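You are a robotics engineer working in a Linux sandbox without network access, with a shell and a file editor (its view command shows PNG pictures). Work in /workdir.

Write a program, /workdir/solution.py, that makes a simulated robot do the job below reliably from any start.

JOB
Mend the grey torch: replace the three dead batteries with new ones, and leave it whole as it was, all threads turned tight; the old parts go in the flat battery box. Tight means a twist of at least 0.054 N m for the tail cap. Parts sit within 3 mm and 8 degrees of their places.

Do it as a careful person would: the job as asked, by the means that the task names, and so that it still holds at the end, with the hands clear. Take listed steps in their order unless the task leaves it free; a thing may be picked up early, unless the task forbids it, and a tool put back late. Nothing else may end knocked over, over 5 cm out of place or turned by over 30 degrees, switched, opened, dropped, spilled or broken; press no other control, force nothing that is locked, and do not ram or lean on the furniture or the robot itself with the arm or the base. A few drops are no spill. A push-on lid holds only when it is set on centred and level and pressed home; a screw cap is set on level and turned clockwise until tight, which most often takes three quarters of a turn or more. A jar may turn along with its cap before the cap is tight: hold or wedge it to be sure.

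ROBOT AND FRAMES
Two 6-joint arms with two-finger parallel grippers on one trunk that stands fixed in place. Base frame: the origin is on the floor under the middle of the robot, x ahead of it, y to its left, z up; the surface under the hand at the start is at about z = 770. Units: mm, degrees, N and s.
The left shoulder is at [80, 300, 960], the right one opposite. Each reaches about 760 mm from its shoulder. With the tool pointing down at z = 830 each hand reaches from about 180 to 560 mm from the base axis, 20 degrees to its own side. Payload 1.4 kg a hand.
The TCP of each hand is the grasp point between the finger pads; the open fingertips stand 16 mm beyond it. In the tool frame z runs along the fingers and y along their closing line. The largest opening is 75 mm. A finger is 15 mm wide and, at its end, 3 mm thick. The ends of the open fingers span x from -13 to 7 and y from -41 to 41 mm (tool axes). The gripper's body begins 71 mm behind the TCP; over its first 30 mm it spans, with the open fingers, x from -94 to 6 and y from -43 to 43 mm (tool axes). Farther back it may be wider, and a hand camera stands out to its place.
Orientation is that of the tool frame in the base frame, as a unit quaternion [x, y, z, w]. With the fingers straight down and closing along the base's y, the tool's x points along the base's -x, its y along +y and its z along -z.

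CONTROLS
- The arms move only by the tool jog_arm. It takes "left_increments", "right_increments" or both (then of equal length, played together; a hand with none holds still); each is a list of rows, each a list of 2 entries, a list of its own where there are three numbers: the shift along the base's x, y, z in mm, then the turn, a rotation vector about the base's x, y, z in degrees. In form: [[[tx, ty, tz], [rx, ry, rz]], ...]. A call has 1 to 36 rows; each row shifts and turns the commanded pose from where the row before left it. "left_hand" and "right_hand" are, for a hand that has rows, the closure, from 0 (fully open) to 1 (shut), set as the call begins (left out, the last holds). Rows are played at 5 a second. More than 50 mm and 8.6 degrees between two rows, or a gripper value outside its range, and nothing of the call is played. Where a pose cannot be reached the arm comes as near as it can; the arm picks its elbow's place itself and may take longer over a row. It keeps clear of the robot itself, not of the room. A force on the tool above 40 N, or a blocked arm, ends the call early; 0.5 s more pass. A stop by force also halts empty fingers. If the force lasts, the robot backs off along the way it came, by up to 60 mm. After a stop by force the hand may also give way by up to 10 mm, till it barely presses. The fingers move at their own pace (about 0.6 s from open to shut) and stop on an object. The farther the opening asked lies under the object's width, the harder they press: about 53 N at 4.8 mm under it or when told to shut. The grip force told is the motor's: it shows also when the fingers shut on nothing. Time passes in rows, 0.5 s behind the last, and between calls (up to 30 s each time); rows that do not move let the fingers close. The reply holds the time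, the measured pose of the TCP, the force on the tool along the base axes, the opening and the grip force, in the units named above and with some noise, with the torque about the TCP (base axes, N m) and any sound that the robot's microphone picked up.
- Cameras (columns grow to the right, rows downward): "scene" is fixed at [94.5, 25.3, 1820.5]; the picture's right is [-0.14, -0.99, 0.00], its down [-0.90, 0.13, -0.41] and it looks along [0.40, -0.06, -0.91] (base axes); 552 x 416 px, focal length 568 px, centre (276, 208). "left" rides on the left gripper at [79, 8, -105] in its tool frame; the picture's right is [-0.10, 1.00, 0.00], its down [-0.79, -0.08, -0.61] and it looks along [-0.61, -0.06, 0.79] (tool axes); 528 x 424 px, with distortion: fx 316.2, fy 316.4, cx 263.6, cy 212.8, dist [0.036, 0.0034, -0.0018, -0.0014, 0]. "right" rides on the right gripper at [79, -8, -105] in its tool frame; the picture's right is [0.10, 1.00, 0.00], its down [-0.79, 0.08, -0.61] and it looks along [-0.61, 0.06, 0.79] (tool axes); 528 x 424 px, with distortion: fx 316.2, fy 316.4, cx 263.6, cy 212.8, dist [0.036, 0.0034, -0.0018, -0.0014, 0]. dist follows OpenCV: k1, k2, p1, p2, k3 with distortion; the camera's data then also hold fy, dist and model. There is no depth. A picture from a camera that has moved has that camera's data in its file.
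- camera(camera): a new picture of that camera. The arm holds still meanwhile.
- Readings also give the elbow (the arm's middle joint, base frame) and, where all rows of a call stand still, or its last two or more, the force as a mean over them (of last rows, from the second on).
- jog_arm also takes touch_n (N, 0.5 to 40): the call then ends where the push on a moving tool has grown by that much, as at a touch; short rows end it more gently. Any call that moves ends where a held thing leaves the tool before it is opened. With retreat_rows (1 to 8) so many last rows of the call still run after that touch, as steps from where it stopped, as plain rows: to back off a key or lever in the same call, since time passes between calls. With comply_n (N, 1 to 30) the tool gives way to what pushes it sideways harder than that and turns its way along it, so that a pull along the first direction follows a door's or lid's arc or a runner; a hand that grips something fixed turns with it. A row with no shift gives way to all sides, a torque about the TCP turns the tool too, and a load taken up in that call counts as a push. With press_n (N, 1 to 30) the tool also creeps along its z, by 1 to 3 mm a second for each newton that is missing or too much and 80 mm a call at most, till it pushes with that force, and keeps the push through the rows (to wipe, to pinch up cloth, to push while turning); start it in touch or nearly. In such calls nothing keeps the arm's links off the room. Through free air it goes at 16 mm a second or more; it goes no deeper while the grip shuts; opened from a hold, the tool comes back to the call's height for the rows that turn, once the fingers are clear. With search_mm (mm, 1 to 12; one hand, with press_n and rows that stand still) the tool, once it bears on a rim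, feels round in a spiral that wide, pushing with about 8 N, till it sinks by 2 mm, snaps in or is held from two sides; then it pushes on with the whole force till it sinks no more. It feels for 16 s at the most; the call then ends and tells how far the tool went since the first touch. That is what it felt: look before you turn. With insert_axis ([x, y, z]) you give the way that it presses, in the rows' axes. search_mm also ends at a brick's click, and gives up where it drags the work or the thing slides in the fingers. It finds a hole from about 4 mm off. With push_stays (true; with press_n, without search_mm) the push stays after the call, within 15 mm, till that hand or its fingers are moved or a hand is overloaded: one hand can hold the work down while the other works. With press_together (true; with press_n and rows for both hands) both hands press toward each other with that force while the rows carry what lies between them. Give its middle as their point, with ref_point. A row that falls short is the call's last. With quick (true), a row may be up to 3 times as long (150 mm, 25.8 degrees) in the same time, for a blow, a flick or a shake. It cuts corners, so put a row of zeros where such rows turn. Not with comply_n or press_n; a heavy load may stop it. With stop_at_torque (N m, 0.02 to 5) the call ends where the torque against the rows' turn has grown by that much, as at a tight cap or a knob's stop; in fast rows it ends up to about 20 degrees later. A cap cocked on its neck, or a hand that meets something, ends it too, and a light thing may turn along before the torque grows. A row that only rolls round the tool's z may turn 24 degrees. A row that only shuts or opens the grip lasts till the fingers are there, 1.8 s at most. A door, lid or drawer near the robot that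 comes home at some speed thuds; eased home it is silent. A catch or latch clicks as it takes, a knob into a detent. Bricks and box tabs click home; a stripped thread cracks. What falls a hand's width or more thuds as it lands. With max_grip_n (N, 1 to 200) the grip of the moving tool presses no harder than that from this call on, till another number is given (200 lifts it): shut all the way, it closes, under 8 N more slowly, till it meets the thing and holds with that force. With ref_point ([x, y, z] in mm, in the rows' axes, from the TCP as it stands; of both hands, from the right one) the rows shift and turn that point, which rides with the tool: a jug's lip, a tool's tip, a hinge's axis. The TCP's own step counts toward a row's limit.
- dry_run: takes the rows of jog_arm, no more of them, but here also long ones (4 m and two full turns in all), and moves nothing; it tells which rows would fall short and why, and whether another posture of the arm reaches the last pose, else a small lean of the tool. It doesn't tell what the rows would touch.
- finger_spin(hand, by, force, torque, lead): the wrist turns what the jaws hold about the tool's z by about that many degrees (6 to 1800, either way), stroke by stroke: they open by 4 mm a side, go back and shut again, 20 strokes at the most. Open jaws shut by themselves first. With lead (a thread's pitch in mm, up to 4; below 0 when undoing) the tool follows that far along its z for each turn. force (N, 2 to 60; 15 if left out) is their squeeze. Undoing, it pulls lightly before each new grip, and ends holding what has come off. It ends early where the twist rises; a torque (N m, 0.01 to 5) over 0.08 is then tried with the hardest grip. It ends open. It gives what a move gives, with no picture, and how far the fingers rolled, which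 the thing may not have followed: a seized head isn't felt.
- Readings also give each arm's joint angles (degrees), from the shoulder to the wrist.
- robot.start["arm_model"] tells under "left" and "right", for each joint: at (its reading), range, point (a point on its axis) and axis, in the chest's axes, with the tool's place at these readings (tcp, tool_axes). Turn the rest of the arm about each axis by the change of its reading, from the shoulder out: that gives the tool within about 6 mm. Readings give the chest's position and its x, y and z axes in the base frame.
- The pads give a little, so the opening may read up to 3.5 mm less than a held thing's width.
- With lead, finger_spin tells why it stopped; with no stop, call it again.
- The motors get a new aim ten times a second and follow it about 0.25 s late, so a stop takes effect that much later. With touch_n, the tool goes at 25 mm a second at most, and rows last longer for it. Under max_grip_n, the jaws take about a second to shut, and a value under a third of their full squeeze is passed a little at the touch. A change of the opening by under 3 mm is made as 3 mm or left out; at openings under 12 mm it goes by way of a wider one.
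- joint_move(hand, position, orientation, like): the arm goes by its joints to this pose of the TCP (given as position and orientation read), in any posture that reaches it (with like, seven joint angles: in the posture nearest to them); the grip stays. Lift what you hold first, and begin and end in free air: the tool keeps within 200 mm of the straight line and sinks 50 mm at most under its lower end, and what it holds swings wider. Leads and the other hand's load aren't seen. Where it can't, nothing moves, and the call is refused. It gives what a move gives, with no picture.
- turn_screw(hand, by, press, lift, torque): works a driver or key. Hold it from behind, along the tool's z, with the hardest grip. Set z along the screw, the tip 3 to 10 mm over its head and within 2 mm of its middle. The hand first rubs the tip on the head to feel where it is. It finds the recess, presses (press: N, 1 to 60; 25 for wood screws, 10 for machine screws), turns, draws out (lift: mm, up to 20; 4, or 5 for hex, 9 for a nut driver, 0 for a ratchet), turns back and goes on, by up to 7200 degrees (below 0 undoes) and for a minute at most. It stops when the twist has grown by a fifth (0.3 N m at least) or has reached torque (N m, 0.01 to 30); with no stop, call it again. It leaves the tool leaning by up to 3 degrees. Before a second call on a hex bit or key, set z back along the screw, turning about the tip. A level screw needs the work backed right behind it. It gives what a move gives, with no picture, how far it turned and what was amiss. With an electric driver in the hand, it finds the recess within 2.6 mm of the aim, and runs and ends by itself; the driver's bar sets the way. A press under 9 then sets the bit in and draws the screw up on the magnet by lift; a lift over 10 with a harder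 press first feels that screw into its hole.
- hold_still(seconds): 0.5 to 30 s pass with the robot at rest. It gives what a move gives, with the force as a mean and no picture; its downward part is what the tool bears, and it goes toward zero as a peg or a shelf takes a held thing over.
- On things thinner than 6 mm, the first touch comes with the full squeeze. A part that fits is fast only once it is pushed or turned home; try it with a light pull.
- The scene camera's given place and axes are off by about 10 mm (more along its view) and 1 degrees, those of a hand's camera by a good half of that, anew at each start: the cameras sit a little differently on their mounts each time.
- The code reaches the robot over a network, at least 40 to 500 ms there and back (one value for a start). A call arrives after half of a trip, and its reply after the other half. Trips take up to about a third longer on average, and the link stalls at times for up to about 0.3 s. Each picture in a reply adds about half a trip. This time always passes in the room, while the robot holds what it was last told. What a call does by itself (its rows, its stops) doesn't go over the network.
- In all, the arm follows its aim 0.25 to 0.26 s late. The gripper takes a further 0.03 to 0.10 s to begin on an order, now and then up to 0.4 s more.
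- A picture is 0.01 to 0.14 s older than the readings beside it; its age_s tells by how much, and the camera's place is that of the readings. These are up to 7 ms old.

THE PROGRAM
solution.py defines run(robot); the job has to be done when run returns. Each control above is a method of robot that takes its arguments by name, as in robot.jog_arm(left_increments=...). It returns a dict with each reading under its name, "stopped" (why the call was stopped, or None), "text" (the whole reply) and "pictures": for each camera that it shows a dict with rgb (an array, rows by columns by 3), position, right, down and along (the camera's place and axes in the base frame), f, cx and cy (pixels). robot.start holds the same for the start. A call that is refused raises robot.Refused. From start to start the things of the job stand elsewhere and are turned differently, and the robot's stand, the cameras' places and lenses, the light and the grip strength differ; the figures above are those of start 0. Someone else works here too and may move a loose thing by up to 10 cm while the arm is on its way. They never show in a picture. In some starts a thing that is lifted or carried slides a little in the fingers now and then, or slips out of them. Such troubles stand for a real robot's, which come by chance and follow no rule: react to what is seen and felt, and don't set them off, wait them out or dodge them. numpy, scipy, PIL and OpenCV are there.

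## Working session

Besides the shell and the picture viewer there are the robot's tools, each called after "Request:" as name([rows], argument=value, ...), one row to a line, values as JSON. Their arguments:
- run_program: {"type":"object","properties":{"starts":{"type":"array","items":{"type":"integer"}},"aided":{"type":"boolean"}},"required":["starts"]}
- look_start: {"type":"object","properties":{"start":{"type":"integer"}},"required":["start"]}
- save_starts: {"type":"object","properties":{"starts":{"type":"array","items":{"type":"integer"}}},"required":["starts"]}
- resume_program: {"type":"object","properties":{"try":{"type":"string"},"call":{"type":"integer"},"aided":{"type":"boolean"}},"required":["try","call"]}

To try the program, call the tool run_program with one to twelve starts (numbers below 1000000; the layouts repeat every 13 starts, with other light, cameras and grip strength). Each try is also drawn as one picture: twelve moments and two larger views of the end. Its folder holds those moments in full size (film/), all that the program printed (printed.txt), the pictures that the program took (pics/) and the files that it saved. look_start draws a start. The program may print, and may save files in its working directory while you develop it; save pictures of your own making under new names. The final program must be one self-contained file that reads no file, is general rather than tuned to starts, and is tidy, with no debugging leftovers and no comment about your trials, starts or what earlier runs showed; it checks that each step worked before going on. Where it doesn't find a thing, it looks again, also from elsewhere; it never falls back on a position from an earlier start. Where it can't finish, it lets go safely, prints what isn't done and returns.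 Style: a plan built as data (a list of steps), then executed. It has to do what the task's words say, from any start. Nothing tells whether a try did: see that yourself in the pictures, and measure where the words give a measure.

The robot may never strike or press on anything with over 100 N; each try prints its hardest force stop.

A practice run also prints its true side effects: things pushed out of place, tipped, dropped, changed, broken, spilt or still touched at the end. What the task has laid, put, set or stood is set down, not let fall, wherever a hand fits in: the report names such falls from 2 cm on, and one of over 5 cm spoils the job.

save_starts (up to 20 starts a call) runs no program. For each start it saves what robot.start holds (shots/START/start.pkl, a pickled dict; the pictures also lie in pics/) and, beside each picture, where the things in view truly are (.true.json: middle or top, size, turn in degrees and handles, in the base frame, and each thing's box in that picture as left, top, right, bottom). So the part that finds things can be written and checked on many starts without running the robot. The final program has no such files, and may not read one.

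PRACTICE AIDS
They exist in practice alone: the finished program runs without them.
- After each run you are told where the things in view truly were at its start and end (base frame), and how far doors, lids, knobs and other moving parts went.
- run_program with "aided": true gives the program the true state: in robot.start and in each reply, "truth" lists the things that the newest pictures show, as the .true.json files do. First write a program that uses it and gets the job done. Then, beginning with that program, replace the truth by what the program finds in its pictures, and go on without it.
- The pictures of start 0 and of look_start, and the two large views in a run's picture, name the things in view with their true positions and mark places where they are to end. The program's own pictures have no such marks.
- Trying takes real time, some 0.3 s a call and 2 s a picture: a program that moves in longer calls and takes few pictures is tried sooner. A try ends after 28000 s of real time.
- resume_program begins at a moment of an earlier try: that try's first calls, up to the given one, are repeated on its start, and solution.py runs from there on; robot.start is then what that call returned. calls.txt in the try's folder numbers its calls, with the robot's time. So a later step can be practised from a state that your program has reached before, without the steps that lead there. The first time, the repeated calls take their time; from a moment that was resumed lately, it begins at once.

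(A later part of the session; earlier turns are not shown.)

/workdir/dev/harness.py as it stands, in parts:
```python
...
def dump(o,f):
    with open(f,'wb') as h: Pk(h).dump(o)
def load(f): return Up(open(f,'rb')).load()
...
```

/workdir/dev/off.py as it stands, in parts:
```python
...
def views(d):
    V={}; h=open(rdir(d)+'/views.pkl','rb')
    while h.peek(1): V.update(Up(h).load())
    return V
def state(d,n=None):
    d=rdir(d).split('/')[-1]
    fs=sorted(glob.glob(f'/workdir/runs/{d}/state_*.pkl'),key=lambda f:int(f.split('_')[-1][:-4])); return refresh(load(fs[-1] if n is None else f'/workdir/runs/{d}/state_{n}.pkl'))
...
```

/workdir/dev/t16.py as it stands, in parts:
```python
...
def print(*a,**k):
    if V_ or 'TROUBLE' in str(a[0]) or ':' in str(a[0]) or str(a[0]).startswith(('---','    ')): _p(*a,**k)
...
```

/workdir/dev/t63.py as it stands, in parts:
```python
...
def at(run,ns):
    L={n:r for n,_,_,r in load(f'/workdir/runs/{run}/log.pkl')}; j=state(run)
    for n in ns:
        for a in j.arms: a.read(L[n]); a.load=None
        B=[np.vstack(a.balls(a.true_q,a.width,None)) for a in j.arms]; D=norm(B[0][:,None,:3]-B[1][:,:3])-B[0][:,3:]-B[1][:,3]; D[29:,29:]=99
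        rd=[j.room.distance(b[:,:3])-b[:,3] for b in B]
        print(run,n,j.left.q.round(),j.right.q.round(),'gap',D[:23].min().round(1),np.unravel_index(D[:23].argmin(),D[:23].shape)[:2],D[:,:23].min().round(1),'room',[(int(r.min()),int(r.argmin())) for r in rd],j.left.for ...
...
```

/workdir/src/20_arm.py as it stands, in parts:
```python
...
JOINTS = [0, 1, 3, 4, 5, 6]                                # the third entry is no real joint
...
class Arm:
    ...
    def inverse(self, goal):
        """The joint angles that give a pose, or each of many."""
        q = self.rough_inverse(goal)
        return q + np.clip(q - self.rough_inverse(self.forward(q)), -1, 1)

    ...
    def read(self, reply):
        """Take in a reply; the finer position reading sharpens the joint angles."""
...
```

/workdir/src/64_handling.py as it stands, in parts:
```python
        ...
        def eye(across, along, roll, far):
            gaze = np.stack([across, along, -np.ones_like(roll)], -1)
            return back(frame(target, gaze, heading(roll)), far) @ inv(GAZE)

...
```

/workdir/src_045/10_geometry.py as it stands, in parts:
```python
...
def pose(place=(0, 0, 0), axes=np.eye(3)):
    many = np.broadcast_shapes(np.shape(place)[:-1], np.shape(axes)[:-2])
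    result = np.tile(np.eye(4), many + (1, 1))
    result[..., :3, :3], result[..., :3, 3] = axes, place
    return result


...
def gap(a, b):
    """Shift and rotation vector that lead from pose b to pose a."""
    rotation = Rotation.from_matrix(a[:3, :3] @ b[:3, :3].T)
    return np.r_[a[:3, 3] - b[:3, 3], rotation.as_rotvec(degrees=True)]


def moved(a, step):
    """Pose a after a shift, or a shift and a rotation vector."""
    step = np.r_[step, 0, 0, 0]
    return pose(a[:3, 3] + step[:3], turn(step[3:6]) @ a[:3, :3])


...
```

```bash
cd /workdir; for s in 16 19 22 24 26 27 28 30 31 34 38; do echo "--- $s"; grep -A1 -e '^[a-z].*: ' -e FAILED runs/046_start$s/log.txt | grep -v '^--' | sed -e "s/'carry_out', //; s/'//g" | paste -sd' ' | sed 's/\] /]\n/g' | grep -v '^==' | cut -c1-170; done
```

```text
--- 16
put in new cell 2: the left hand fell short   TROUBLE 574 [seat_cell, feel_in, press, play]
put in new cell 2: the left hand fell short   TROUBLE 624 [seat_cell, feel_in, lean_along, play]
put in new cell 2: the left hand fell short   TROUBLE 676 [seat_cell, feel_in, lean_along, play]
put in new cell 2: the left hand fell short   TROUBLE 738 [seat_cell, feel_in, press, play]
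put in new cell 2: a new cell lay the other way round   TROUBLE 779 [seat_cell]
put in new cell 2: stopped in row 8 (left hand): the held thing left the tool; the commanded pose is now the measured one   TROUBLE 876 [seat_cell, feel_in, lean_along, p
FAILED put in new cell 2 == mark 876 t=1227 end 01:07 322 MB
--- 19
put in new cell 2: the carrier is not where it should be   TROUBLE 604 [seat_cell, stands_proud, measure]
put in new cell 2: the left hand fell short   TROUBLE 651 [seat_cell, feel_in, press, play]
put in new cell 2: the right hand fell short   TROUBLE 654 [recover, back_off, follow, play]
put in new cell 2: the right hand fell short   TROUBLE 660 [seat_cell, meet, travel, follow, play]
put in new cell 2: the carrier is not where it should be   TROUBLE 684 [seat_cell, close_in, measure]
put in new cell 2: the left hand fell short   TROUBLE 736 [seat_cell, feel_in, press, play]
FAILED put in new cell 2 == mark 736 t=1115 end 01:04 321 MB
--- 22
put the carrier back: the torch is not where it should be   TROUBLE 865 [insert_carrier, hold, pick, close_in, measure]
put the carrier back: the carrier does not go into the torch   TROUBLE 917 [insert_carrier]
put the carrier back: the carrier does not go into the torch   TROUBLE 943 [insert_carrier]
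    if not carry_out(j,*st): print(FAILED,st[0]); return            ~~~~~~~~~^^^^^^^
--- 24
put in new cell 2: the carrier is not where it should be   TROUBLE 575 [seat_cell, close_in, measure]
put in new cell 2: the left hand fell short   TROUBLE 632 [seat_cell, feel_in, press, play]
put in new cell 2: the left hand fell short   TROUBLE 709 [seat_cell, feel_in, lean_along, play]
put in new cell 2: the left hand fell short   TROUBLE 754 [seat_cell, feel_in, press, play]
put in new cell 2: a new cell does not go into its slot   TROUBLE 819 [seat_cell]
put in new cell 2: a new cell does not go into its slot   TROUBLE 883 [seat_cell]
FAILED put in new cell 2 == mark 883 t=1470 end 01:17 328 MB
--- 26
put in new cell 2: the left hand fell short   TROUBLE 668 [seat_cell, feel_in, press, play]
put in new cell 2: the right hand fell short   TROUBLE 671 [recover, back_off, follow, play]
put in new cell 2: the right hand fell short   TROUBLE 674 [recover, back_off, follow, play]
put in new cell 2: the right hand fell short   TROUBLE 677 [recover, back_off, follow, play]
put in new cell 2: the left hand cannot reach that far   TROUBLE 758 [seat_cell, feel_in, line, solve]
put in new cell 2: the right hand fell short   TROUBLE 763 [seat_cell, meet, travel, follow, play]
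FAILED put in new cell 2 == mark 763 t=1148 end 01:05 309 MB
--- 27
put in new cell 2: the carrier is not where it should be   TROUBLE 607 [seat_cell, stands_proud, measure]
put in new cell 2: the left hand fell short   TROUBLE 655 [seat_cell, feel_in, press, play]
put in new cell 2: the carrier is not where it should be   TROUBLE 717 [seat_cell, stands_proud, measure]
put in new cell 2: the carrier is not where it should be   TROUBLE 739 [seat_cell, close_in, measure]
put in new cell 2: the carrier is not where it should be   TROUBLE 761 [seat_cell, close_in, measure]
put in new cell 2: the carrier is not where it should be   TROUBLE 775 [seat_cell, close_in, measure]
FAILED put in new cell 2 == mark 775 t=1204 end 01:06 319 MB
--- 28
put the carrier back: the carrier does not go into the torch   TROUBLE 925 [insert_carrier]
screw the tail cap tight: the left hand fell short   TROUBLE 1014 [screw_cap, start_thread, lean_along, play]
screw the tail cap tight: the left hand fell short   TROUBLE 1084 [screw_cap, start_thread, feel_in, lean_along, play]
screw the tail cap tight: the left hand fell short   TROUBLE 1085 [recover, relax, press, play]
screw the tail cap tight: the left hand fell short   TROUBLE 1087 [recover, back_off, follow, play]
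screw the tail cap tight: the left hand fell short   TROUBLE 1089 [recover, back_off, follow, play]
screw the tail cap tight: the left hand fell short   TROUBLE 1091 [recover, back_off, follow, play]
FAILED screw the tail cap tight == mark 1091 t=1786 end 01:32 339 MB
--- 30
pull out dead cell 1: the carrier has slipped   TROUBLE 265 [pull_cell, present_slot, hold, hand_over, close_in, travel, follow, play]
pull out dead cell 1: there is no room or reach to pick up the carrier   TROUBLE 306 [pull_cell, present_slot, hold, pick, choose]
pull out dead cell 3: the left hand got no proper hold of the carrier   TROUBLE 762 [pull_cell, present_slot, hold, hand_over, grip]
pull out dead cell 3: the left hand got no proper hold of the carrier   TROUBLE 796 [pull_cell, present_slot, hold, hand_over, grip]
put the carrier back: the carrier does not go into the torch   TROUBLE 1059 [insert_carrier]
put the carrier back: the carrier does not go into the torch   TROUBLE 1086 [insert_carrier]
put the carrier back: the carrier does not go into the torch   TROUBLE 1112 [insert_carrier]
put the carrier back: the carrier does not go into the torch   TROUBLE 1145 [insert_carrier]
put the carrier back: the carrier does not go into the torch   TROUBLE 1173 [insert_carrier]
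put the carrier back: the carrier does not go into the torch   TROUBLE 1200 [insert_carrier]
FAILED put the carrier back == mark 1200 t=1814 end 01:30 281 MB
--- 31
put in new cell 1: the left hand fell short   TROUBLE 439 [seat_cell, feel_in, press, play]
put in new cell 1: the right hand fell short   TROUBLE 442 [recover, back_off, follow, play]
put in new cell 1: the right hand fell short   TROUBLE 445 [recover, back_off, follow, play]
put in new cell 1: the right hand fell short   TROUBLE 448 [recover, back_off, follow, play]
put in new cell 1: the right hand fell short   TROUBLE 451 [recover, back_off, follow, play]
put in new cell 1: the right hand fell short   TROUBLE 454 [recover, back_off, follow, play]
FAILED put in new cell 1 == mark 454 t=796 end 00:49 263 MB
--- 34
pull out dead cell 3: the left hand got no proper hold of the carrier   TROUBLE 625 [pull_cell, present_slot, hold, hand_over, grip]
put the carrier back: the carrier does not go into the torch   TROUBLE 878 [insert_carrier]
put the carrier back: the carrier does not go into the torch   TROUBLE 905 [insert_carrier]
    if not carry_out(j,*st): print(FAILED,st[0]); return            ~~~~~~~~~^^^^^^^
--- 38
find the torch and the new cells: a new cell is not in the stand   TROUBLE 84 [take_stock, spot_cells]
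put in new cell 1: the left hand fell short   TROUBLE 437 [seat_cell, feel_in, press, play]
put in new cell 1: the right hand fell short   TROUBLE 440 [recover, back_off, follow, play]
put in new cell 1: the right hand fell short   TROUBLE 443 [recover, back_off, follow, play]
put in new cell 1: the right hand fell short   TROUBLE 449 [seat_cell, meet, travel, follow, play]
put in new cell 1: the left hand fell short   TROUBLE 530 [seat_cell, feel_in, press, play]
put in new cell 1: the left hand fell short   TROUBLE 595 [seat_cell, feel_in, press, play]
FAILED put in new cell 1 == mark 595 t=891 end 00:51 253 MB
```

```bash
cd /workdir; grep -h "out of reach" runs/046_start*/log.txt | sed 's/.*None \[.//; s/ hand out of reach, approached as far as the arm can//' | cut -c1-130 | sed 's/rows* [0-9, a-z]*(row [0-9]*: //' | sed 's/short by.*//' | sort | uniq -c | sort -rn; sed -n '/fetch new cell 1/,$p' runs/046_start31/log.txt | cut -c1-200 | head -40
```

```text
     11 left: the arm would meet the other arm; 
      8 left: the arm would meet the robot's body; 
      4 right: joint 4, 5 at its end (1 is at the shoulder); 
      3 right: joint 5, 6 at its end (1 is at the shoulder); 
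      3 right: joint 5 at its end (1 is at the shoulder); 
      3 right: joint 4 at its end (1 is at the shoulder); 
      2 right: the arm would meet the other arm; 
      1 right: joint 6 at its end (1 is at the shoulder); 
== mark 366 t=674 fetch new cell 1 00:44 263 MB
  measure 367 r carrier [ 2.7 -1.1 -2.  -1.9 -0.1 -1.8] 0.77 turn -2+-2 err 4
  askew [13.63]
  choose pick up the new cell [0.   0.43] 1.26
  measure 370 l new cell [ 3.8 -0.7 -1.2 -0.   0.6 -0.4] 1.42
  measure 374 l new cell [ 1.1 -0.1 -0.7  0.   0.4 -0.2] 1.47
  measure 382 l new cell [ 0.1  0.5 -0.7  0.   0.3  0.1] 1.33
  grip 389 new cell 9.0
  measure 391 l new cell [-1.3 -0.4 -0.4  0.   0.1 -0. ] 1.2
  choose put in a cell [ 383.25  -82.52  850.      4.78   -0.69   66.28 -142.17    0.12] 1.37
  measure 395 r carrier [ 0.2 -0.2 -0.5  0.  -0.1  0. ] 0.66 turn 0+-3 err 6
  measure 397 l carrier [ 0.7 -0.7  1.2 10.   0.9  0.8] 0.63 turn 10+-6 err -4
  measure 403 l carrier [ 0.5 -0.6 -0.9  2.5  0.3 -0.4] 0.68 turn 2+-5 err -11
  measure 406 l new cell [-0.5  1.2 -1.1  0.2 -0.6 -0.3] 1.16
  measure 406 l carrier [ 1.4  0.1 -0.8 -2.5  0.1  0. ] 0.67 turn -2+-6 err -9
  measure 406 r new cell [ 0.6  0.5 -2.  -0.1 -0.7  0.8] 1.27
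  measure 406 r carrier [-2.4  1.6 -0.1 -7.4 -1.3 -0.3] 0.9 turn -8+-3 err -2
  both [-9.2 12.2  5.1] [-8.4 13.   3.3] [-7.9 10.2  6.3] [-6.8 10.4  6. ]
  ring [ 0.55 -0.03]
  feel 421 0 4 [-5.   0.5  1.1  0.1 19.9 -0. ] 3.0 2.0
  feel 424 3 5 [ 0.7  0.9 -0.9  0.3 19.7  0. ] 8.0 4.0
  feel 426 5 5 [ 2.7  0.8 -1.3  0.4 19.7  0. ] 10.0 7.0
  feel 428 7 5 [ 4.6  0.1 -0.9  0.4 19.8  0.3] 9.0 9.0
  feel 431 4 7 [ 3.7  1.1 -4.3 -0.3 13.8  0.1] 10.0 7.0
  feel 434 3 8 [ 3.1  2.  -5.9 -0.4  7.8  0.2] 11.0 6.0
  feel 437 1 18 [  3.1   1.1 -11.4  -0.1   5.5  -0.1] 21.0 13.0
  ! 439 jog_arm None ['left hand out of reach, approached as far as the arm can: row 2 (row 2: the arm would meet the other arm; short by 7.0 mm and 1.0 degrees)']
put in new cell 1: the left hand fell short
  TROUBLE 439 ['carry_out', 'seat_cell', 'feel_in', 'press', 'play']
  ! 442 jog_arm None ['right hand out of reach, approached as far as the arm can: row 4 (row 4: joint 5, 6 at its end (1 is at the shoulder); short by 8.0 mm and 2.0 degrees']
put in new cell 1: the right hand fell short
  TROUBLE 442 ['carry_out', 'recover', 'back_off', 'follow', 'play']
  ! 445 jog_arm None ['right hand out of reach, approached as far as the arm can: row 1 (row 1: joint 5, 6 at its end (1 is at the shoulder); short by 34.0 mm and 7.0 degree']
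put in new cell 1: the right hand fell short
  TROUBLE 445 ['carry_out', 'recover', 'back_off', 'follow', 'play']
  ! 448 jog_arm None ['right hand out of reach, approached as far as the arm can: row 1 (row 1: joint 5 at its end (1 is at the shoulder); short by 25.0 mm and 6.0 degrees)']
put in new cell 1: the right hand fell short
  TROUBLE 448 ['carry_out', 'recover', 'back_off', 'follow', 'play']
  ! 451 jog_arm None ['right hand out of reach, approached as far as the arm can: row 1 (row 1: joint 5 at its end (1 is at the shoulder); short by 18.0 mm and 6.0 degrees)']
put in new cell 1: the right hand fell short
```

```bash
cd /workdir; cat dev/t64.py; python3 - <<'EOF'
import pickle
L=pickle.load(open('/workdir/runs/046_start31/log.pkl','rb'))
for n,name,kw,r in L[438:440]:
    print(n,name,{k:(v if not isinstance(v,list) else [[[round(x,1) for x in p] for p in row] for row in v]) for k,v in kw.items()}); print(r['text'] if n==439 else ''); 
print(L[438][3].keys())
EOF
```

```text
exec(open('/workdir/dev/off.py').read())
L=load(f'/workdir/runs/{sys.argv[1]}/log.pkl')
for n,name,kw,r in L:
    if int(sys.argv[2])<=n<=int(sys.argv[3]) and name=='jog_arm':
        for h in 'left','right':
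            if h+'_increments' in kw: print(n,h[0],np.sum(kw[h+'_increments'],0).ravel().round(1),np.array(r[h+'_joint angles'])[JOINTS],np.round(r[h+'_wrist_force']),r[h+'_grip_width'])
439 jog_arm {'left_increments': [[[-2.9, -1.3, -7.2], [0.9, -0.2, 0.1]], [[-3.0, -1.2, -7.1], [0.9, -0.2, 0.1]], [[0.0, 0.0, 0.0], [0.0, 0.0, 0.0]], [[0.0, 0.0, 0.0], [0.0, 0.0, 0.0]]], 'right_increments': [[[-3.3, 4.2, 21.3], [4.7, -0.9, 1.9]], [[-4.4, 2.8, 21.1], [4.6, -0.8, 2.2]], [[0.0, 0.0, 0.0], [0.0, 0.0, 0.0]], [[0.0, 0.0, 0.0], [0.0, 0.0, 0.0]]]}
time: 772.4
left_position: [384.1, -75.1, 880.5]
left_orientation: [-0.057, 0.928, -0.365, 0.044]
left_wrist_force: [-2.6, 16.1, 18.3]
left_moment: [0.16, 0.03, 0.12]
left_grip_width: 9.0
left_grasp_force: 49.9
left_joint angles: [36.5, 33.6, 0.0, 97.4, 14.6, 62.1, 52.3]
left_elbow: [192.8, 201.1, 1180.0]
left hand out of reach, approached as far as the arm can: row 2 (row 2: the arm would meet the other arm; short by 7.0 mm and 1.0 degrees)
right_position: [388.0, -78.2, 865.1]
right_orientation: [0.623, 0.622, 0.308, -0.36]
right_wrist_force: [-4.0, -12.7, -13.5]
right_moment: [-0.29, -0.15, -0.21]
right_grip_width: 52.5
right_grasp_force: 49.8
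right_joint angles: [9.9, 32.9, 0.0, 119.2, 19.6, 33.9, 104.5]
right_elbow: [221.0, -271.9, 1181.9]
left joints allow a turn about the tool's z of: [0.0, -60.0]
right joints allow a turn about the tool's z of: [0.0, -10.0]
chest position: [0.1, 0.1, 960.1]
chest axes: [[1.0, 0.0, 0.0], [0.0, 1.0, 0.0], [0.0, 0.0, 1.0]]
440 jog_arm {'left_increments': [[[-1.7, -0.1, -0.4], [0.0, 0.2, 0.0]], [[0.0, 0.0, 0.0], [0.0, 0.0, 0.0]], [[0.0, 0.0, 0.0], [0.0, 0.0, 0.0]]], 'right_increments': [[[0.5, 0.7, 2.4], [0.5, -0.2, 0.1]], [[0.0, 0.0, 0.0], [0.0, 0.0, 0.0]], [[0.0, 0.0, 0.0], [0.0, 0.0, 0.0]]]}

dict_keys(['stopped', 'text', 'time', 'left_position', 'left_orientation', 'left_wrist_force', 'left_moment', 'left_grip_width', 'left_grasp_force', 'left_joint angles', 'left_elbow', 'left hand out of reach, approached as far as the arm can', 'right_position', 'right_orientation', 'right_wrist_force', 'right_moment', 'right_grip_width', 'right_grasp_force', 'right_joint angles', 'right_elbow', "left joints allow a turn about the tool's z of", "right joints allow a turn about the tool's z of", 'chest position', 'chest axes'])
```

```bash
cd /workdir && cat > dev/t67.py <<'EOF'
exec(open('/workdir/dev/off.py').read())
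def P(r,h): return pose(r[h+'_position'],Rotation.from_quat(r[h+'_orientation']).as_matrix())
run=sys.argv[1]; L=load(f'/workdir/runs/{run}/log.pkl'); a,b=int(sys.argv[2]),int(sys.argv[3])
C={h:P([r for n,_,_,r in L if n<=a and 'left_position' in r][-1],h) for h in('left','right')}
for n,name,kw,r in L:
    if a<n<=b and name=='jog_arm':
        for h in C:
            for row in kw.get(h+'_increments',[]): C[h]=moved(C[h],np.ravel(row))
        if n>=int(sys.argv[4]): print(n,*[gap(C[h],P(r,h)).round().astype(int) for h in C],[l[0]+l[l.index('):')+1 if '):' in l else l.index(':'):][:100] for l in r['text'].split('\n') if 'out of reach' in l])
EOF
python3 dev/t67.py 046_start31 415 454 431; python3 dev/t67.py 046_start16 550 584 570
```

```text
431 [-32   0 -18   2   5  -5] [12  8 30  6 -3  0] []
433 [-27  -2 -13   2   3  -3] [ 7 11 33  7 -2  1] []
434 [-23   0 -17   2   4  -3] [ 6 12 33  7 -3  2] []
436 [-22  -3 -29   3   2  -2] [-3 22 72 16 -4  5] []
437 [-22  -4 -37   4   2  -3] [-5 24 73 16 -6  7] []
439 [-27  -6 -51   5   1  -2] [-13  30 113  25  -7  10] ['l: row 2 (row 2: the arm would meet the other arm; short by 7.0 mm and 1.0 degrees)']
440 [-28  -6 -51   5   1  -2] [-13  30 115  26  -8  10] []
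441 [-30   9 -40   6   3  -3] [-5 14 92 18 -8  7] []
442 [-41   1 -52   7   5  -3] [-18 -22 122  22  -8  12] ['r: row 4 (row 4: joint 5, 6 at its end (1 is at the shoulder); short by 8.0 mm and 2.0 degrees)']
443 [-36  -3 -54   7   4  -2] [-26 -19 121  22 -10  13] []
444 [-36  16 -50   8   6  -3] [-20 -29  91  16  -7  10] []
445 [-36  15 -54   9   7  -3] [-11 -67 128  22  -8  11] ['r: row 1 (row 1: joint 5, 6 at its end (1 is at the shoulder); short by 34.0 mm and 7.0 degrees)']
446 [-29  -1 -51   7   3  -1] [-14 -63 129  22  -8  12] []
447 [-35  18 -50   8   7  -3] [ -4 -73 107  18  -5   9] []
448 [-36  17 -51   9   7  -3] [  -3 -113  134   22   -6   12] ['r: row 1 (row 1: joint 5 at its end (1 is at the shoulder); short by 25.0 mm and 6.0 degrees)']
449 [-29   3 -52   8   5  -2] [  -6 -105  133   22   -5   13] []
450 [-36  16 -51   8   7  -4] [   6 -117  116   19   -3    9] []
451 [-36  16 -52   9   7  -4] [   8 -158  135   21   -5   13] ['r: row 1 (row 1: joint 5 at its end (1 is at the shoulder); short by 18.0 mm and 6.0 degrees)']
452 [-34   1 -54   7   7  -4] [  -1 -155  132   21   -4   15] []
453 [-36  13 -61  10   8  -5] [  15 -169  114   18   -2   11] []
454 [-36  13 -61  10   8  -5] [  19 -204  131   20   -4   14] ['r: row 1 (row 1: joint 5, 6 at its end (1 is at the shoulder); short by 20.0 mm and 6.0 degrees)']
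571 [-6 -5 -8  1  1 -2] [-4  1 12  1  1  1] []
572 [-2  1 -8  2  1  0] [-5  0 12  1  0  1] []
574 [-13 -13 -10  -1   3  -3] [-3  1 10 -3  6  0] ["l: row 1 (row 1: the arm would meet the robot's body; short by 4.0 mm and 1.0 degrees)"]
575 [-13 -13  -7  -2   3  -3] [-3  1 11 -2  5  1] []
576 [-11 -10   2  -2   2  -3] [-3  1 11 -2  5  1] []
579 [-11 -10   2  -2   2  -3] [ 2  2  3 -3  4 -2] []
580 [-12 -10   2  -2   2  -3] [ 4  3 -8 -4  6 -2] []
581 [-11 -10   1  -2   2  -3] [  3   3 -12  -4   6  -2] []
582 [-11 -10   1  -2   2  -3] [  2   3 -11  -4   6  -2] []
583 [-11  -9   1  -2   2  -3] [ 0  2 -6 -4  6 -2] []
584 [-11  -9   1  -2   2  -3] [-1  2 -2 -3  6 -2] []
```

```bash
cd /workdir; python3 - <<'EOF'
import pickle,glob,re,collections
C=collections.defaultdict(list)
for f in sorted(glob.glob('/workdir/runs/*/log.pkl')):
    if '/012_' in f: continue
    try: L=pickle.load(open(f,'rb'))
    except Exception as e: continue
    for e in L:
        r=e[-1]
        if not isinstance(r,dict): continue
        for l in r.get('text','').split('\n'):
            if not l.startswith(('time','left_','right_','chest','taken','left joints allow','right joints allow','head pan')):
                C[re.sub(r'-?[\d.]+|left|right','#',l)[:260]].append((f.split('/')[-2],e[0]))
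for k,v in C.items(): print(len(v),v[0],k)
EOF
```

```text
20 ('005_start1', 'jog_arm') # hand out of reach, approached as far as the arm can: row # (row #: the arm would meet the other arm; short by # mm and # degrees)
6 ('007_start1', 'finger_spin') fingers rolled: #
6 ('007_start1', 'finger_spin') strokes: #
2 ('007_start1', 'finger_spin') stopped: the grip shut on nothing
2 ('007_start1', 'finger_spin') stopped: the jaws are shut, and hold nothing
6 ('010_start1', 'jog_arm') heard: thud
6 ('010_start1', 'jog_arm') stopped in row # (# hand): the held thing # the tool; the commanded pose is now the measured one
1 ('044_start13', 605) # hand out of reach, approached as far as the arm can: row # (row #: the arm can't take that pose from this posture; short by # mm and # degrees)
20 ('044_start15', 224) the # forearm leant on something, up to # N
401 ('044_start15', 224) stops so far: #
2 ('044_start15', 224) stopped in row # (# hand): the arm was blocked; the commanded pose is now the measured one
1 ('044_start20', 219) stopped in row # (# hand): the arm was blocked (forearm on something outside); the commanded pose is now the measured one
11 ('044_start20', 470) # hand out of reach, approached as far as the arm can: row # (row #: joint # at its end (# is at the shoulder); short by # mm and # degrees)
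8 ('044_start20', 480) # hand out of reach, approached as far as the arm can: row # (row #: joint #, # at its end (# is at the shoulder); short by # mm and # degrees)
1 ('044_start23', 395) heard: thud, thud
1 ('044_start25', 613) heard: thud, thud, thud
8 ('046_start16', 574) # hand out of reach, approached as far as the arm can: row # (row #: the arm would meet the robot's body; short by # mm and # degrees)
```

```bash
cd /workdir && python3 dev/t67.py 044_start13 595 612 603; python3 dev/t67.py 044_start15 216 230 222;  python3 dev/t67.py 044_start17 215 228 220; python3 dev/t67.py 044_start20 462 476 469; grep -h "stopped in" runs/04*/log.txt | cut -c1-100;  grep -l "stopped in" runs/04*/log.txt
```

```text
603 [-2  3 -7  0 -3 -1] [ 2  1  2  0 -1  0] []
605 [-1  3 -7  0 -3 -1] [2 1 2 0 0 0] ["l: row 1 (row 1: the arm can't take that pose from this posture; short by 0.0 mm and 3.0 degrees)"]
606 [ 0  2 -5 -1 -5 -1] [-4 -1  2  0  0  0] []
607 [ 1  3 -5 -1 -5 -1] [-4 -1  2  0  0  0] []
608 [-4  4 -3  0  1 -3] [-4 -1  2  0  0  0] []
609 [-4  4 -3  0  1 -3] [ 1  1 15  0 -1  0] []
610 [-4  4 -3  0  1 -3] [ 0  3 16  2 -2  1] []
611 [-4  4 -3  0  1 -3] [-2  3 15  2 -1  1] []
222 [ 2 -1 -4  0  0  0] [-1 -1 -8 -1  2  0] []
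223 [ 4  0  4  1 -1  0] [-1 -1 -8 -1  2  0] []
224 [-12   6 -16   2  10  -1] [-2  1  1  1  7  1] []
225 [-11   5 -14   2  10   0] [-3  2  4  2  8  1] []
226 [-10   5 -13   2   9   0] [-3  2  4  2  8  1] []
227 [-10   5 -13   2   9   0] [ 1 -1  2  4  8  0] []
228 [-10   5 -13   2   9   0] [-2  5  3  4  9  0] []
230 [-11   5 -13   2   9   0] [-2  5  3  4  9  0] []
220 [-9 -5 -5 -1 -3 -3] [0 0 0 0 0 0] []
221 [-11  -7   1  -1  -4  -4] [0 0 0 0 0 0] ['l: row 1 (row 1: the arm would meet the other arm; short by 7.0 mm and 1.0 degrees)']
222 [-12  -9   3  -1  -4  -5] [ 2 -1 -3  0 -1  0] []
223 [-13  -9   3  -1  -4  -5] [ 2 -1 -3  0 -1  0] []
224 [-11  -9  -5   2   3  -4] [ 2 -1 -4  0 -1  0] []
225 [-11  -9  -5   2   3  -4] [ 8  8 12  4 -5  3] []
226 [-10  -9  -5   2   3  -4] [-1 -4 -6  3 -1  1] []
227 [-10  -9  -5   2   3  -4] [ 4 -3 -1  3 -1 -1] []
228 [-10  -9  -5   2   3  -4] [ 2 -3 -2  3 -1  0] []
469 [ 6  7 -2  2  0  2] [-20  14  36   3   8  -1] []
470 [16 14 -4  3 -1  5] [-36  29  77   8  13   0] ['r: row 2 (row 2: joint 4 at its end (1 is at the shoulder); short by 16.0 mm and 3.0 degrees)']
471 [17 12 -1  2 -1  5] [-37  28  80   8  12   0] []
472 [17 12  0  2 -2  4] [-37  29  80   8  12   0] []
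473 [ 5 13 -6  3  1  3] [-20  12  56   5   6   0] []
474 [  1   9 -17   4   3   1] [-34  28 117  12   8   2] ['r: row 5 (row 5: joint 4 at its end (1 is at the shoulder); short by 8.0 mm and 1.0 degrees)']
475 [11 10 -8  2  1  3] [-39  26 114  12   8   3] []
476 [11  9 -7  2  0  3] [-40  26 113  12   8   3] []
  ! 410 jog_arm stopped in row 8 (left hand): the held thing left the tool; the commanded pose is no
<run_path>.Trouble: stopped in row 8 (left hand): the held thing left the tool; the commanded pose i
  ! 224 jog_arm stopped in row 5 (left hand): the arm was blocked; the commanded pose is now the mea
take out the carrier: stopped in row 5 (left hand): the arm was blocked; the commanded pose is now t
  ! 248 jog_arm stopped in row 6 (left hand): the arm was blocked; the commanded pose is now the mea
take out the carrier: stopped in row 6 (left hand): the arm was blocked; the commanded pose is now t
  ! 564 jog_arm stopped in row 5 (right hand): the held thing left the tool; the commanded pose is n
put in new cell 1: stopped in row 5 (right hand): the held thing left the tool; the commanded pose i
  ! 219 jog_arm stopped in row 3 (left hand): the arm was blocked (forearm on something outside); th
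take out the carrier: stopped in row 3 (left hand): the arm was blocked (forearm on something outsid
  ! 803 jog_arm stopped in row 11 (left hand): the held thing left the tool; the commanded pose is n
put the carrier back: stopped in row 11 (left hand): the held thing left the tool; the commanded pos
  ! 876 jog_arm stopped in row 8 (left hand): the held thing left the tool; the commanded pose is no
put in new cell 2: stopped in row 8 (left hand): the held thing left the tool; the commanded pose is
runs/042_start3/log.txt
runs/044_start15/log.txt
runs/044_start17/log.txt
runs/044_start20/log.txt
runs/044_start23/log.txt
runs/046_start16/log.txt
```

```bash
cd /workdir && cat > dev/t68.py <<'EOF'
# commanded postures at guard events
exec(open('/workdir/dev/off.py').read())
import re
def P(r,h): return pose(r[h+'_position'],Rotation.from_quat(r[h+'_orientation']).as_matrix())
out=[]
for run in sys.argv[1:]:
    L=load(f'/workdir/runs/{run}/log.pkl'); j=state(run)
    for a in j.arms: a.base=np.eye(4)
    r0=[r for n,_,_,r in L if n<=72 and 'left_position' in r][-1]; C={a:P(r0,a.side) for a in j.arms}
    for n,name,kw,r in L:
        if n>72 and name=='jog_arm':
            if r['stopped']: break
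            m=re.search(r'(left|right) hand out of reach.*row (\d+): the arm would meet the (\w+)',r['text'])
            rows=max(len(kw.get(a.side+'_increments',[])) for a in C)
            for k in range(rows):
                mv=False
                for a in C:
                    if a.side+'_increments' in kw: d=np.ravel(kw[a.side+'_increments'][k]); C[a]=moved(C[a],d); mv|=d.any()
                if mv and (not m or k<int(m[2])):
                    out.append((run,n,m[1]+m[3] if m and k+1==int(m[2]) else '',[C[a] for a in C],[np.array(r[a.side+'_joint angles'])[JOINTS] for a in C],[a.side+'_increments' in kw for a in C]))
pickle.dump(out,open('/workdir/dev/guard.pkl','wb'))
for run,n,w,Cs,qs,_ in out:
    if w: print(run[-2:],n,w,*[a.inverse(c).round().astype(int) for a,c in zip(j.arms,Cs)],'|',*[q.round().astype(int) for q in qs])
print(j.left.limits,len(out))
EOF
python3 dev/t68.py $(cd runs; ls -d 046* 044_start{17,25,14})
```

```text
17 221 leftother [  57   26   79   71   87 -103] [25 55 67 62 31 -4] | [  54   28   79   70   84 -101] [24 53 70 60 34 -4]
25 623 rightother [18 13 98 67 89 85] [ 52  38  91  60  94 -40] | [18 13 97 68 89 84] [ 51  38  95  56  94 -41]
16 574 leftrobot [ 86   9 125  20 101 -53] [ 37  40  96   0   3 140] | [ 85   6 127  20 102 -54] [ 36  47  82  39   4 108]
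16 624 leftrobot [ 80  12 134  -1  95 -73] [ 28  34 108  -5   1 126] | [ 77   9 137  -1 100 -75] [27 44 84 62  4 66]
16 676 leftrobot [ 90  21 122   7 111 -55] [ 32  46  84  40   6 101] | [ 79   7 140  -6  96 -67] [31 50 78 55  8 83]
16 738 leftrobot [ 98  50  59  47  99 -40] [ 30  29 114   6   3 166] | [ 86  20 113   2  77 -51] [ 28  40  97  55   5 116]
19 651 leftother [ 60  -4 144   6 110 -96] [37 34 96 51  1 64] | [ 62  -7 143   5 113 -97] [32 42 91 61 14 49]
19 736 leftother [ 60   8 120  35 104 -94] [ 16  39 100  73   8  20] | [ 62   2 118  36 102 -94] [ 27  32 101  62  16  42]
24 632 leftrobot [ 49  27 146 -11  77  84] [ 30  24  91  32   3 146] | [ 46  26 145 -16  67  83] [ 29  33  76  71   4 114]
24 709 leftrobot [ 26   5 166 -15  96  74] [35 44 93 33  9 94] | [ 20   1 163 -11  87  71] [34 47 90 43 12 86]
24 754 leftrobot [ 76 -12 159   4 115  96] [ 32  35 108  -9   2 134] | [ 65 -14 151  14 104  92] [31 42 91 47  4 87]
26 668 rightother [  55   32  126  -18  101 -104] [20 50 84 84 12 39] | [  58   28  127  -19  103 -105] [13 54 82 65 33 37]
27 655 leftother [  48  -14  147   14  120 -112] [45 41 81 67  2 26] | [  47  -18  146   16  117 -113] [41 42 84 59  5 34]
28 1014 leftother [ 54   4 129   9  98  67] [ 32  23 114  16  37 108] | [ 54   2 133  13  99  73] [ 30  24 114  20  41 106]
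28 1084 leftother [66 22 94 32 93 80] [ 26  36 111  40  18  99] | [66 18 98 32 95 84] [ 25  38 110  46  22  93]
28 1085 rightother [63 28 83 44 86 84] [ 25  37 111  40  20  98] | [66 18 98 32 95 84] [ 25  38 110  45  22  93]
28 1087 leftother [63 26 83 46 86 84] [ 25  37 111  39  19  98] | [66 18 98 32 95 84] [ 25  38 110  46  22  93]
28 1089 leftother [64 18 80 55 87 85] [ 25  37 111  40  18  98] | [66 18 98 34 95 84] [ 25  38 110  46  21  93]
28 1091 leftother [64 14 74 63 87 86] [ 25  37 111  40  18  98] | [66 18 98 34 95 84] [ 25  38 109  47  21  93]
31 439 leftother [40 40 99 13 65 53] [ 14  27 121   0   8 116] | [36 34 97 15 62 52] [ 10  33 119  20  34 104]
38 437 leftother [39 36 99 27 61 58] [ 17  30 115   9   3 128] | [34 30 97 28 57 58] [ 13  43 104  55  20  91]
38 530 leftrobot [ 62  40 100  12 103  66] [-13  58  66  76  10  43] | [ 60  34 103   6 103  63] [  3  34 109  10   6 112]
38 595 leftother [ 49  36 124  -5  59  59] [-2 45 92 89 11 27] | [ 38  23 125  -5  56  60] [ 18  28 128  28  30 110]
[[-148.  -88.    2.  -88.    2. -118.]
 [ 173.  118.  175.   88.  178.  118.]] 32739
```

```bash
cd /workdir; for s in 16 19 22 24 26 27 28 30 34; do echo "--- $s"; awk '/TROUBLE.*seat_cell/{exit} /feel [0-9]* (7 5|3 8|1 18|0 27|0 32)/{gsub(/[][]/," "); printf "%s(%s %s %s d%s) ",$4,$5,$6,$7,$9} /proud/{gsub(/[][]/," "); printf "| #%s %s %s s%s sp %s%s%s ",$2,$3,$6,$9,$10,$11,$12} /mark.*put in new/{print ""}' runs/046_start$s/log.txt; echo; done
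```

```text
--- 16
5(1.6 1.3 0.1 d20.) 8(0.6 2.8 -4.5 d8.4) 18(1.2 3.3 -10.3 d4.6) 27(4.1 2.9 -15.1 d0.1) | #399 1.3 2.8 s1.44 sp 1.6,1.2 | #412 -1. 0.1 s1.67 sp 1.2,1.3 
5(179.2 -1. -87.8 d10.) 
--- 19
5(2.6 0.5 0.9 d20.1) 8(2.8 1. -1.8 d8.5) 18(-0.2 1.2 -6.3 d5.7) 27(-2.3 1.4 -16.3 d2.3) | #401 2. 2. s0.0 sp 1.5,1.2 | #416 0. 0. s0.0 sp 1.2,1.2 
5(3.9 -3. 1.7 d19.8) 8(3.9 -3.1 -0.4 d8.1) 18(1.8 -2.8 -5.6 d4.7) 27(0.1 -2.1 -11.2 d0.8) | #598 2. 2. s0.0 sp 1.5,1.2 32(-2. -2.8 -26.3 d6.9) 
--- 22
5(2.6 2.5 -5.4 d20.) 8(2.2 3.1 -6.4 d7.6) 18(0.4 0.9 -8.2 d4.2) 27(-2.7 0.4 -9.1 d0.5) | #418 -0.1 2.2 s1.57 sp 1.2,1.7 | #434 0.1 0.2 s1.68 sp 1.2,1.2 
5(5.4 -2.5 0.2 d20.3) 8(6.6 -1.3 -3.8 d8.9) 18(11.3 0.3 -6.7 d4.7) 27(19.7 1.4 -12.2 d2.) | #621 2. 2. s0.0 sp 1.6,1.2 | #637 0.2 0.4 s1.59 sp 1.2,1.3 
5(2.2 -0.3 1.6 d19.8) 8(-0.8 1.2 -2. d7.6) 18(-4.2 0.4 -7. d6.2) 27(-14.1 2.1 -9.7 d3.8) | #825 1.4 1.2 s1.31 sp 1.5,1.2 | #839 -0.5 0.4 s1.13 sp 1.2,1.2 

--- 24
5(3.2 0.6 2.5 d20.5) 8(2.9 4.9 -1.7 d8.6) 18(4.3 5.2 -6.9 d5.) 27(8.2 5. -9.2 d0.8) | #415 -1.2 -1.2 s1.57 sp 1.4,1.2 | #430 0. 0. s0.0 sp 1.2,1.2 

--- 26
5(4.4 0.1 -1.1 d19.8) 8(2.6 -1.1 -6.2 d10.7) 18(0.1 0.9 -7.3 d6.9) 27(-3.9 1.7 -8. d2.2) | #429 1.8 2.4 s0.86 sp 1.7,1.2 | #451 0. 0. s0.0 sp 1.2,1.3 
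5(0.7 -3.3 2.3 d20.1) 8(1.6 -1.5 -0. d7.7) 18(1.1 0.3 -3. d4.4) 27(2.3 1. -4.9 d1.) | #665 1.1 3.9 s0.94 sp 1.2,1.6 
--- 27
5(1. -1.8 -1.8 d19.9) 8(0.6 -2.7 -4.8 d7.6) 18(-2.8 -2.7 -8.2 d5.5) 27(-5.2 -3.4 -12.1 d1.6) | #414 2. 2. s0.0 sp 1.6,1.2 | #429 -0. 0. s0.0 sp 1.2,1.3 
5(4.5 1.1 -1.3 d19.5) 8(3. 1.5 -2.8 d9.3) 18(0.2 1.3 -9.3 d6.1) 27(-3.3 1.5 -13.4 d2.5) | #601 2. 2. s0.0 sp 1.6,1.2 32(-5.5 -0.5 -31.1 d7.5) 
--- 28
5(2.3 4.4 2. d20.) 8(0.9 5.1 -1.8 d7.5) 18(-7.4 6.6 -8.7 d7.1) 27(-11.3 3.9 -8.6 d1.1) | #429 0.5 2.8 s1.37 sp 1.2,1.8 | #447 -0.2 0.8 s1.86 sp 1.2,1.3 
5(3.3 -3.3 0.2 d20.) 8(2.3 -3.3 -0.5 d7.4) 18(7.3 -5.1 -5.1 d4.3) 27(9.4 -5.6 -6. d-0.4) | #628 2. 2. s0.0 sp 1.4,1.2 32(9.9 -7.6 -7.2 d-1.5) | #634 -2.5 -2.1 s1.31 sp 1.4,1.2 | #648 -0. -0. s0.0 sp 1.2,1.2 
5(6.3 -3.8 2.8 d20.3) 8(5.8 -2.6 1.1 d8.) 18(7.1 -1.2 -5.7 d5.2) 27(14.8 0.9 -11.2 d-0.5) | #846 2. 2. s0.0 sp 1.5,1.2 | #863 0.2 0.3 s1.82 sp 1.2,1.2 

--- 30
5(4.5 -2.5 1.5 d20.2) 8(3.8 -1.6 1.1 d8.4) 18(2. -1.8 -3.5 d4.9) 27(-0.9 -1.2 -5.5 d1.) | #505 0.3 -0.5 s1.47 sp 1.2,1.5 | #518 0. 0. s0.0 sp 1.2,1.2 
5(4. -1.2 0.2 d20.3) 8(2.5 -1.1 -0.9 d8.5) 18(-1. -0.1 -3.7 d5.5) 27(-3.2 -0.3 -5.5 d2.6) | #714 1.1 1.2 s1.32 sp 1.2,1.6 | #728 0. 0. s0.0 sp 1.2,1.2 
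5(3.5 -3.3 -0.2 d20.1) 8(2.6 -3.2 -0.6 d8.1) 18(-1.7 -2.3 -4.6 d5.) 27(-4.6 -1.8 -4.8 d1.1) | #985 1.1 2.4 s1.57 sp 1.7,1.2 | #1001 0.1 0.5 s1.69 sp 1.2,1.2 

--- 34
5(1.6 1.8 -0.4 d20.4) 8(1.6 1.8 -3.4 d8.6) 18(2.6 1.6 -7.7 d6.) 27(5.7 -0. -9.4 d2.) | #414 -0.2 -1.6 s1.59 sp 1.5,1.2 | #431 0. 0. s0.0 sp 1.2,1.2 
5(6.4 4.3 -2.1 d20.4) 8(6.5 4.3 -3. d9.) 18(10.2 2.5 -6.1 d4.8) 27(15.3 2.7 -8.9 d1.4) | #589 1.8 1.8 s1.47 sp 1.2,1.5 | #602 0. -0. s0.0 sp 1.2,1.2 
5(0.7 2.7 -0.4 d20.) 8(-0.9 1.5 -1.2 d7.8) 18(-6.3 3.3 -5.4 d5.8) 27(-9.2 6.1 -6.4 d2.4) | #806 -0.4 0.2 s0.97 sp 1.6,1.2 | #819 0. 0. s0.0 sp 1.2 
```

```bash
cd /workdir; cat dev/off.py; cat > dev/t69.py <<'EOF'
exec(open('/workdir/dev/off.py').read())
keep={}
for s in [16,19,22,24,26,27,28,30,31,34,38]:
    V=views(f'046_start{s}'); line=''; last=-99
    for n,v in sorted(V.items()):
        if 'seat_cell' in v.tag and ('feel_in' in v.tag or 'press_home' in v.tag or 'stands_proud' in v.tag) and v.side=='right':
            if n-last>25: line+=f'\n{s} #{n}:'
            last=n; sp=[t['now'] for t in v.truth if 'carrier' in t['name'] and 'spring' in t['name']]
            line+=' '+v.tag.split('/')[-1][0]+'%.1f'%abs(max(sp,key=lambda x:abs(x-1.2),default=9))
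            keep[s,n]=v
    print(line,end='')
dump(keep,'/workdir/dev/seat046.pkl')
EOF
python3 dev/t69.py
```

```text
# offline access to the solution's source
import glob,pickle,sys,time,os,json
exec(''.join(open(f).read() for f in sorted(glob.glob('/workdir/src/*.py'))))
np.set_printoptions(precision=2,suppress=True,linewidth=200)
def oldviews(d):
    log=pickle.load(open(f'/workdir/runs/{d}/log.pkl','rb')); st=log[0][2]; A={h:Arm(None,st,h) for h in('left','right')}; V=[]
    for n,kw,r in log:
        if 'left_position' in r:
            for a in A.values(): a.read(r)
        if n=='camera' and kw['camera']!='scene': V.append(View(r['pictures'][kw['camera']],A[kw['camera']]))
    return list(A.values()),V
exec(open('/workdir/dev/harness.py').read())
def rdir(d): return sorted(glob.glob('/workdir/runs/'+('*' if d=='last' else d+'*' if len(d)==3 else d)))[-1]
def views(d):
    V={}; h=open(rdir(d)+'/views.pkl','rb')
    while h.peek(1): V.update(Up(h).load())
    return V
def state(d,n=None):
    d=rdir(d).split('/')[-1]
    fs=sorted(glob.glob(f'/workdir/runs/{d}/state_*.pkl'),key=lambda f:int(f.split('_')[-1][:-4])); return refresh(load(fs[-1] if n is None else f'/workdir/runs/{d}/state_{n}.pkl'))
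def sheet(ims,cols=3,out='a',labels=None,gam=.6):
    h=max(i.shape[0] for i in ims); w=max(i.shape[1] for i in ims); W=np.zeros((h*-(-len(ims)//cols),w*min(cols,len(ims)),3),np.uint8)
    for k,i in enumerate(ims):
        i=np.ascontiguousarray((255*(np.clip(i if i.ndim==3 else np.dstack([i]*3),0,255)/255)**gam).astype(np.uint8))
        if labels is not None: cv2.putText(i,str(labels[k]),(2,12),0,.45,(255,255,0))
        W[h*(k//cols):,w*(k%cols):][:i.shape[0],:i.shape[1]]=i
    cv2.imwrite(f'/workdir/v/{out}.png',W[:,:,::-1])
def crop(v,at=None,size=180,sc=2,pts=(),im=None):
    c=v.project(v.tool[:3,3] if at is None else np.array(at,float)); o=np.round(c-size/2)
    i=cv2.warpAffine(v.rgb if im is None else im,np.array([[sc,0,-o[0]*sc],[0,sc,-o[1]*sc]],float),(int(size*sc),)*2,flags=cv2.INTER_CUBIC)
    for P,col in zip(pts,((0,255,0),(0,255,255),(255,0,255),(255,255,0))*9):
        for p in (v.project(np.reshape(P,(-1,3)))-o)*sc: cv2.circle(i,tuple(int(x) for x in np.round(p)),1,col,-1) if np.size(P)<30 else cv2.circle(i,tuple(int(x) for x in np.round(p)),0,col,-1)
    return i
def plot(*ys,w=500,h=300,x=None,step=None):
    im=np.full((h,w,3),255,np.uint8); lo,hi=min(np.min(y) for y in ys),max(np.max(y) for y in ys)+1e-9
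    Y=lambda y:h-8-(np.array(y)-lo)/(hi-lo)*(h-16); step=step or 10**np.round(np.log10((hi-lo)/5))
    for g in np.arange(np.ceil(lo/step),hi/step)*step: cv2.line(im,(0,int(Y(g))),(w,int(Y(g))),(215,)*3); cv2.putText(im,f'{g:.4g}',(0,int(Y(g))),0,.35,(0,0,0))
    for y,c in zip(ys,((255,0,0),(0,0,255),(0,150,0),(200,0,200),(0,170,170),(0,0,0))*9):
        X=np.arange(len(y)) if x is None else np.array(x); P=np.c_[(X-X.min())/np.ptp(X)*(w-40)+35,Y(y)]; cv2.polylines(im,[(P*16).astype(np.int32)],False,c,1,cv2.LINE_AA,4)
    return im
def cyl(c,ax,r,hs,step=6):
    F=frame(c,ax,[.1,.2,1]); return carry(F,[r*heading(a)+h*EZ for a in range(0,360,step) for h in hs])
def over(shape,T,v,size=140,sc=3.5): return crop(v,T[:3,3],size,sc,[Outline(shape,T,v,2).points])

16 #378: f0.0 f0.0 f0.7 f2.2 f1.7 f1.8 s1.6 p1.5 s1.3
16 #563: f0.0 f0.0 f0.0
16 #618: f0.0
16 #670: f0.0
16 #724: f0.0 f0.0 f0.0 f0.0
16 #861: f0.0 f0.6 f1.4 f1.6
19 #380: f0.0 f0.0 f1.6 f1.8 f1.5 f1.5 s1.5 p1.4 s1.2
19 #577: f0.0 f0.0 f1.4 f2.1 f1.5 f1.5 s1.5 s1.4
19 #634: f0.0 f0.0 f0.0 f0.0 f0.0
19 #722: f0.0 f0.0 f0.0 f0.0
22 #397: f0.0 f0.0 f0.0 f2.2 f2.1 f1.9 s1.7 p1.5 s1.2
22 #600: f0.0 f0.0 f1.4 f2.0 f1.6 f1.8 s1.6 p1.5 s1.3
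22 #804: f0.0 f0.0 f0.4 f2.2 f1.6 f1.6 s1.5 p1.5 s1.2
24 #394: f0.0 f0.0 f0.5 f2.2 f1.5 f1.5 s1.4 p1.5 s1.2
24 #608: f0.0 f0.0 f0.0 f0.0 f0.0 f0.0 s0.0
24 #707: f0.0
24 #746: f0.0 f0.0
24 #788: f0.0 f0.5 f1.8 f1.6 f1.7 f2.0 s1.8 s1.9
24 #853: f0.0 f0.0 f2.1 f1.6 f1.7 f1.9 s1.7 s1.7
26 #408: f0.0 f0.0 f1.2 f2.1 f1.7 f1.7 s1.7 p1.6 s1.3
26 #644: f0.0 f0.0 f1.2 f2.1 f1.5 f1.7 s1.6
26 #757: f0.0
27 #393: f0.0 f0.0 f1.9 f1.7 f1.5 f1.5 s1.6 p1.5 s1.3
27 #580: f0.0 f0.0 f0.5 f2.3 f1.6 f1.7 s1.6 s1.4
27 #638: f0.0 f0.0 f0.0 f0.0 f0.0
27 #696: f0.0 f0.0 f1.8 f1.7 f1.5 f1.2 s1.2
28 #408: f0.0 f0.0 f1.2 f2.1 f1.8 f1.9 s1.8 p1.6 s1.3
28 #607: f0.0 f0.0 f0.6 f2.1 f1.5 f1.5 s1.4 s1.4 p1.5 s1.2
28 #825: f0.0 f0.0 f0.1 f2.3 f1.5 f1.6 s1.5 p1.4 s1.2
30 #484: f0.0 f0.0 f0.0 f2.0 f1.5 f1.5 s1.5 p1.5 s1.2
30 #693: f0.0 f0.0 f0.7 f2.2 f1.8 f1.8 s1.6 p1.5 s1.2
30 #964: f0.0 f0.0 f0.0 f2.3 f1.6 f1.7 s1.7 p1.5 s1.2
31 #422: f0.0 f0.0 f1.4 f2.0 f1.5
34 #393: f0.0 f0.0 f1.5 f2.0 f1.5 f1.5 s1.5 p1.5 s1.2
34 #568: f0.0 f0.0 f0.0 f1.6 f1.9 f1.9 s1.5 p1.5 s1.2
34 #785: f0.0 f0.0 f0.0 f1.2 f1.5 f1.5 s1.6 p1.2 s1.2
38 #420: f0.0 f0.0 f1.9 f1.6 f1.6
38 #529: f0.0
38 #578: f0.0 f0.0 f1.9 f1.6 f1.6
```

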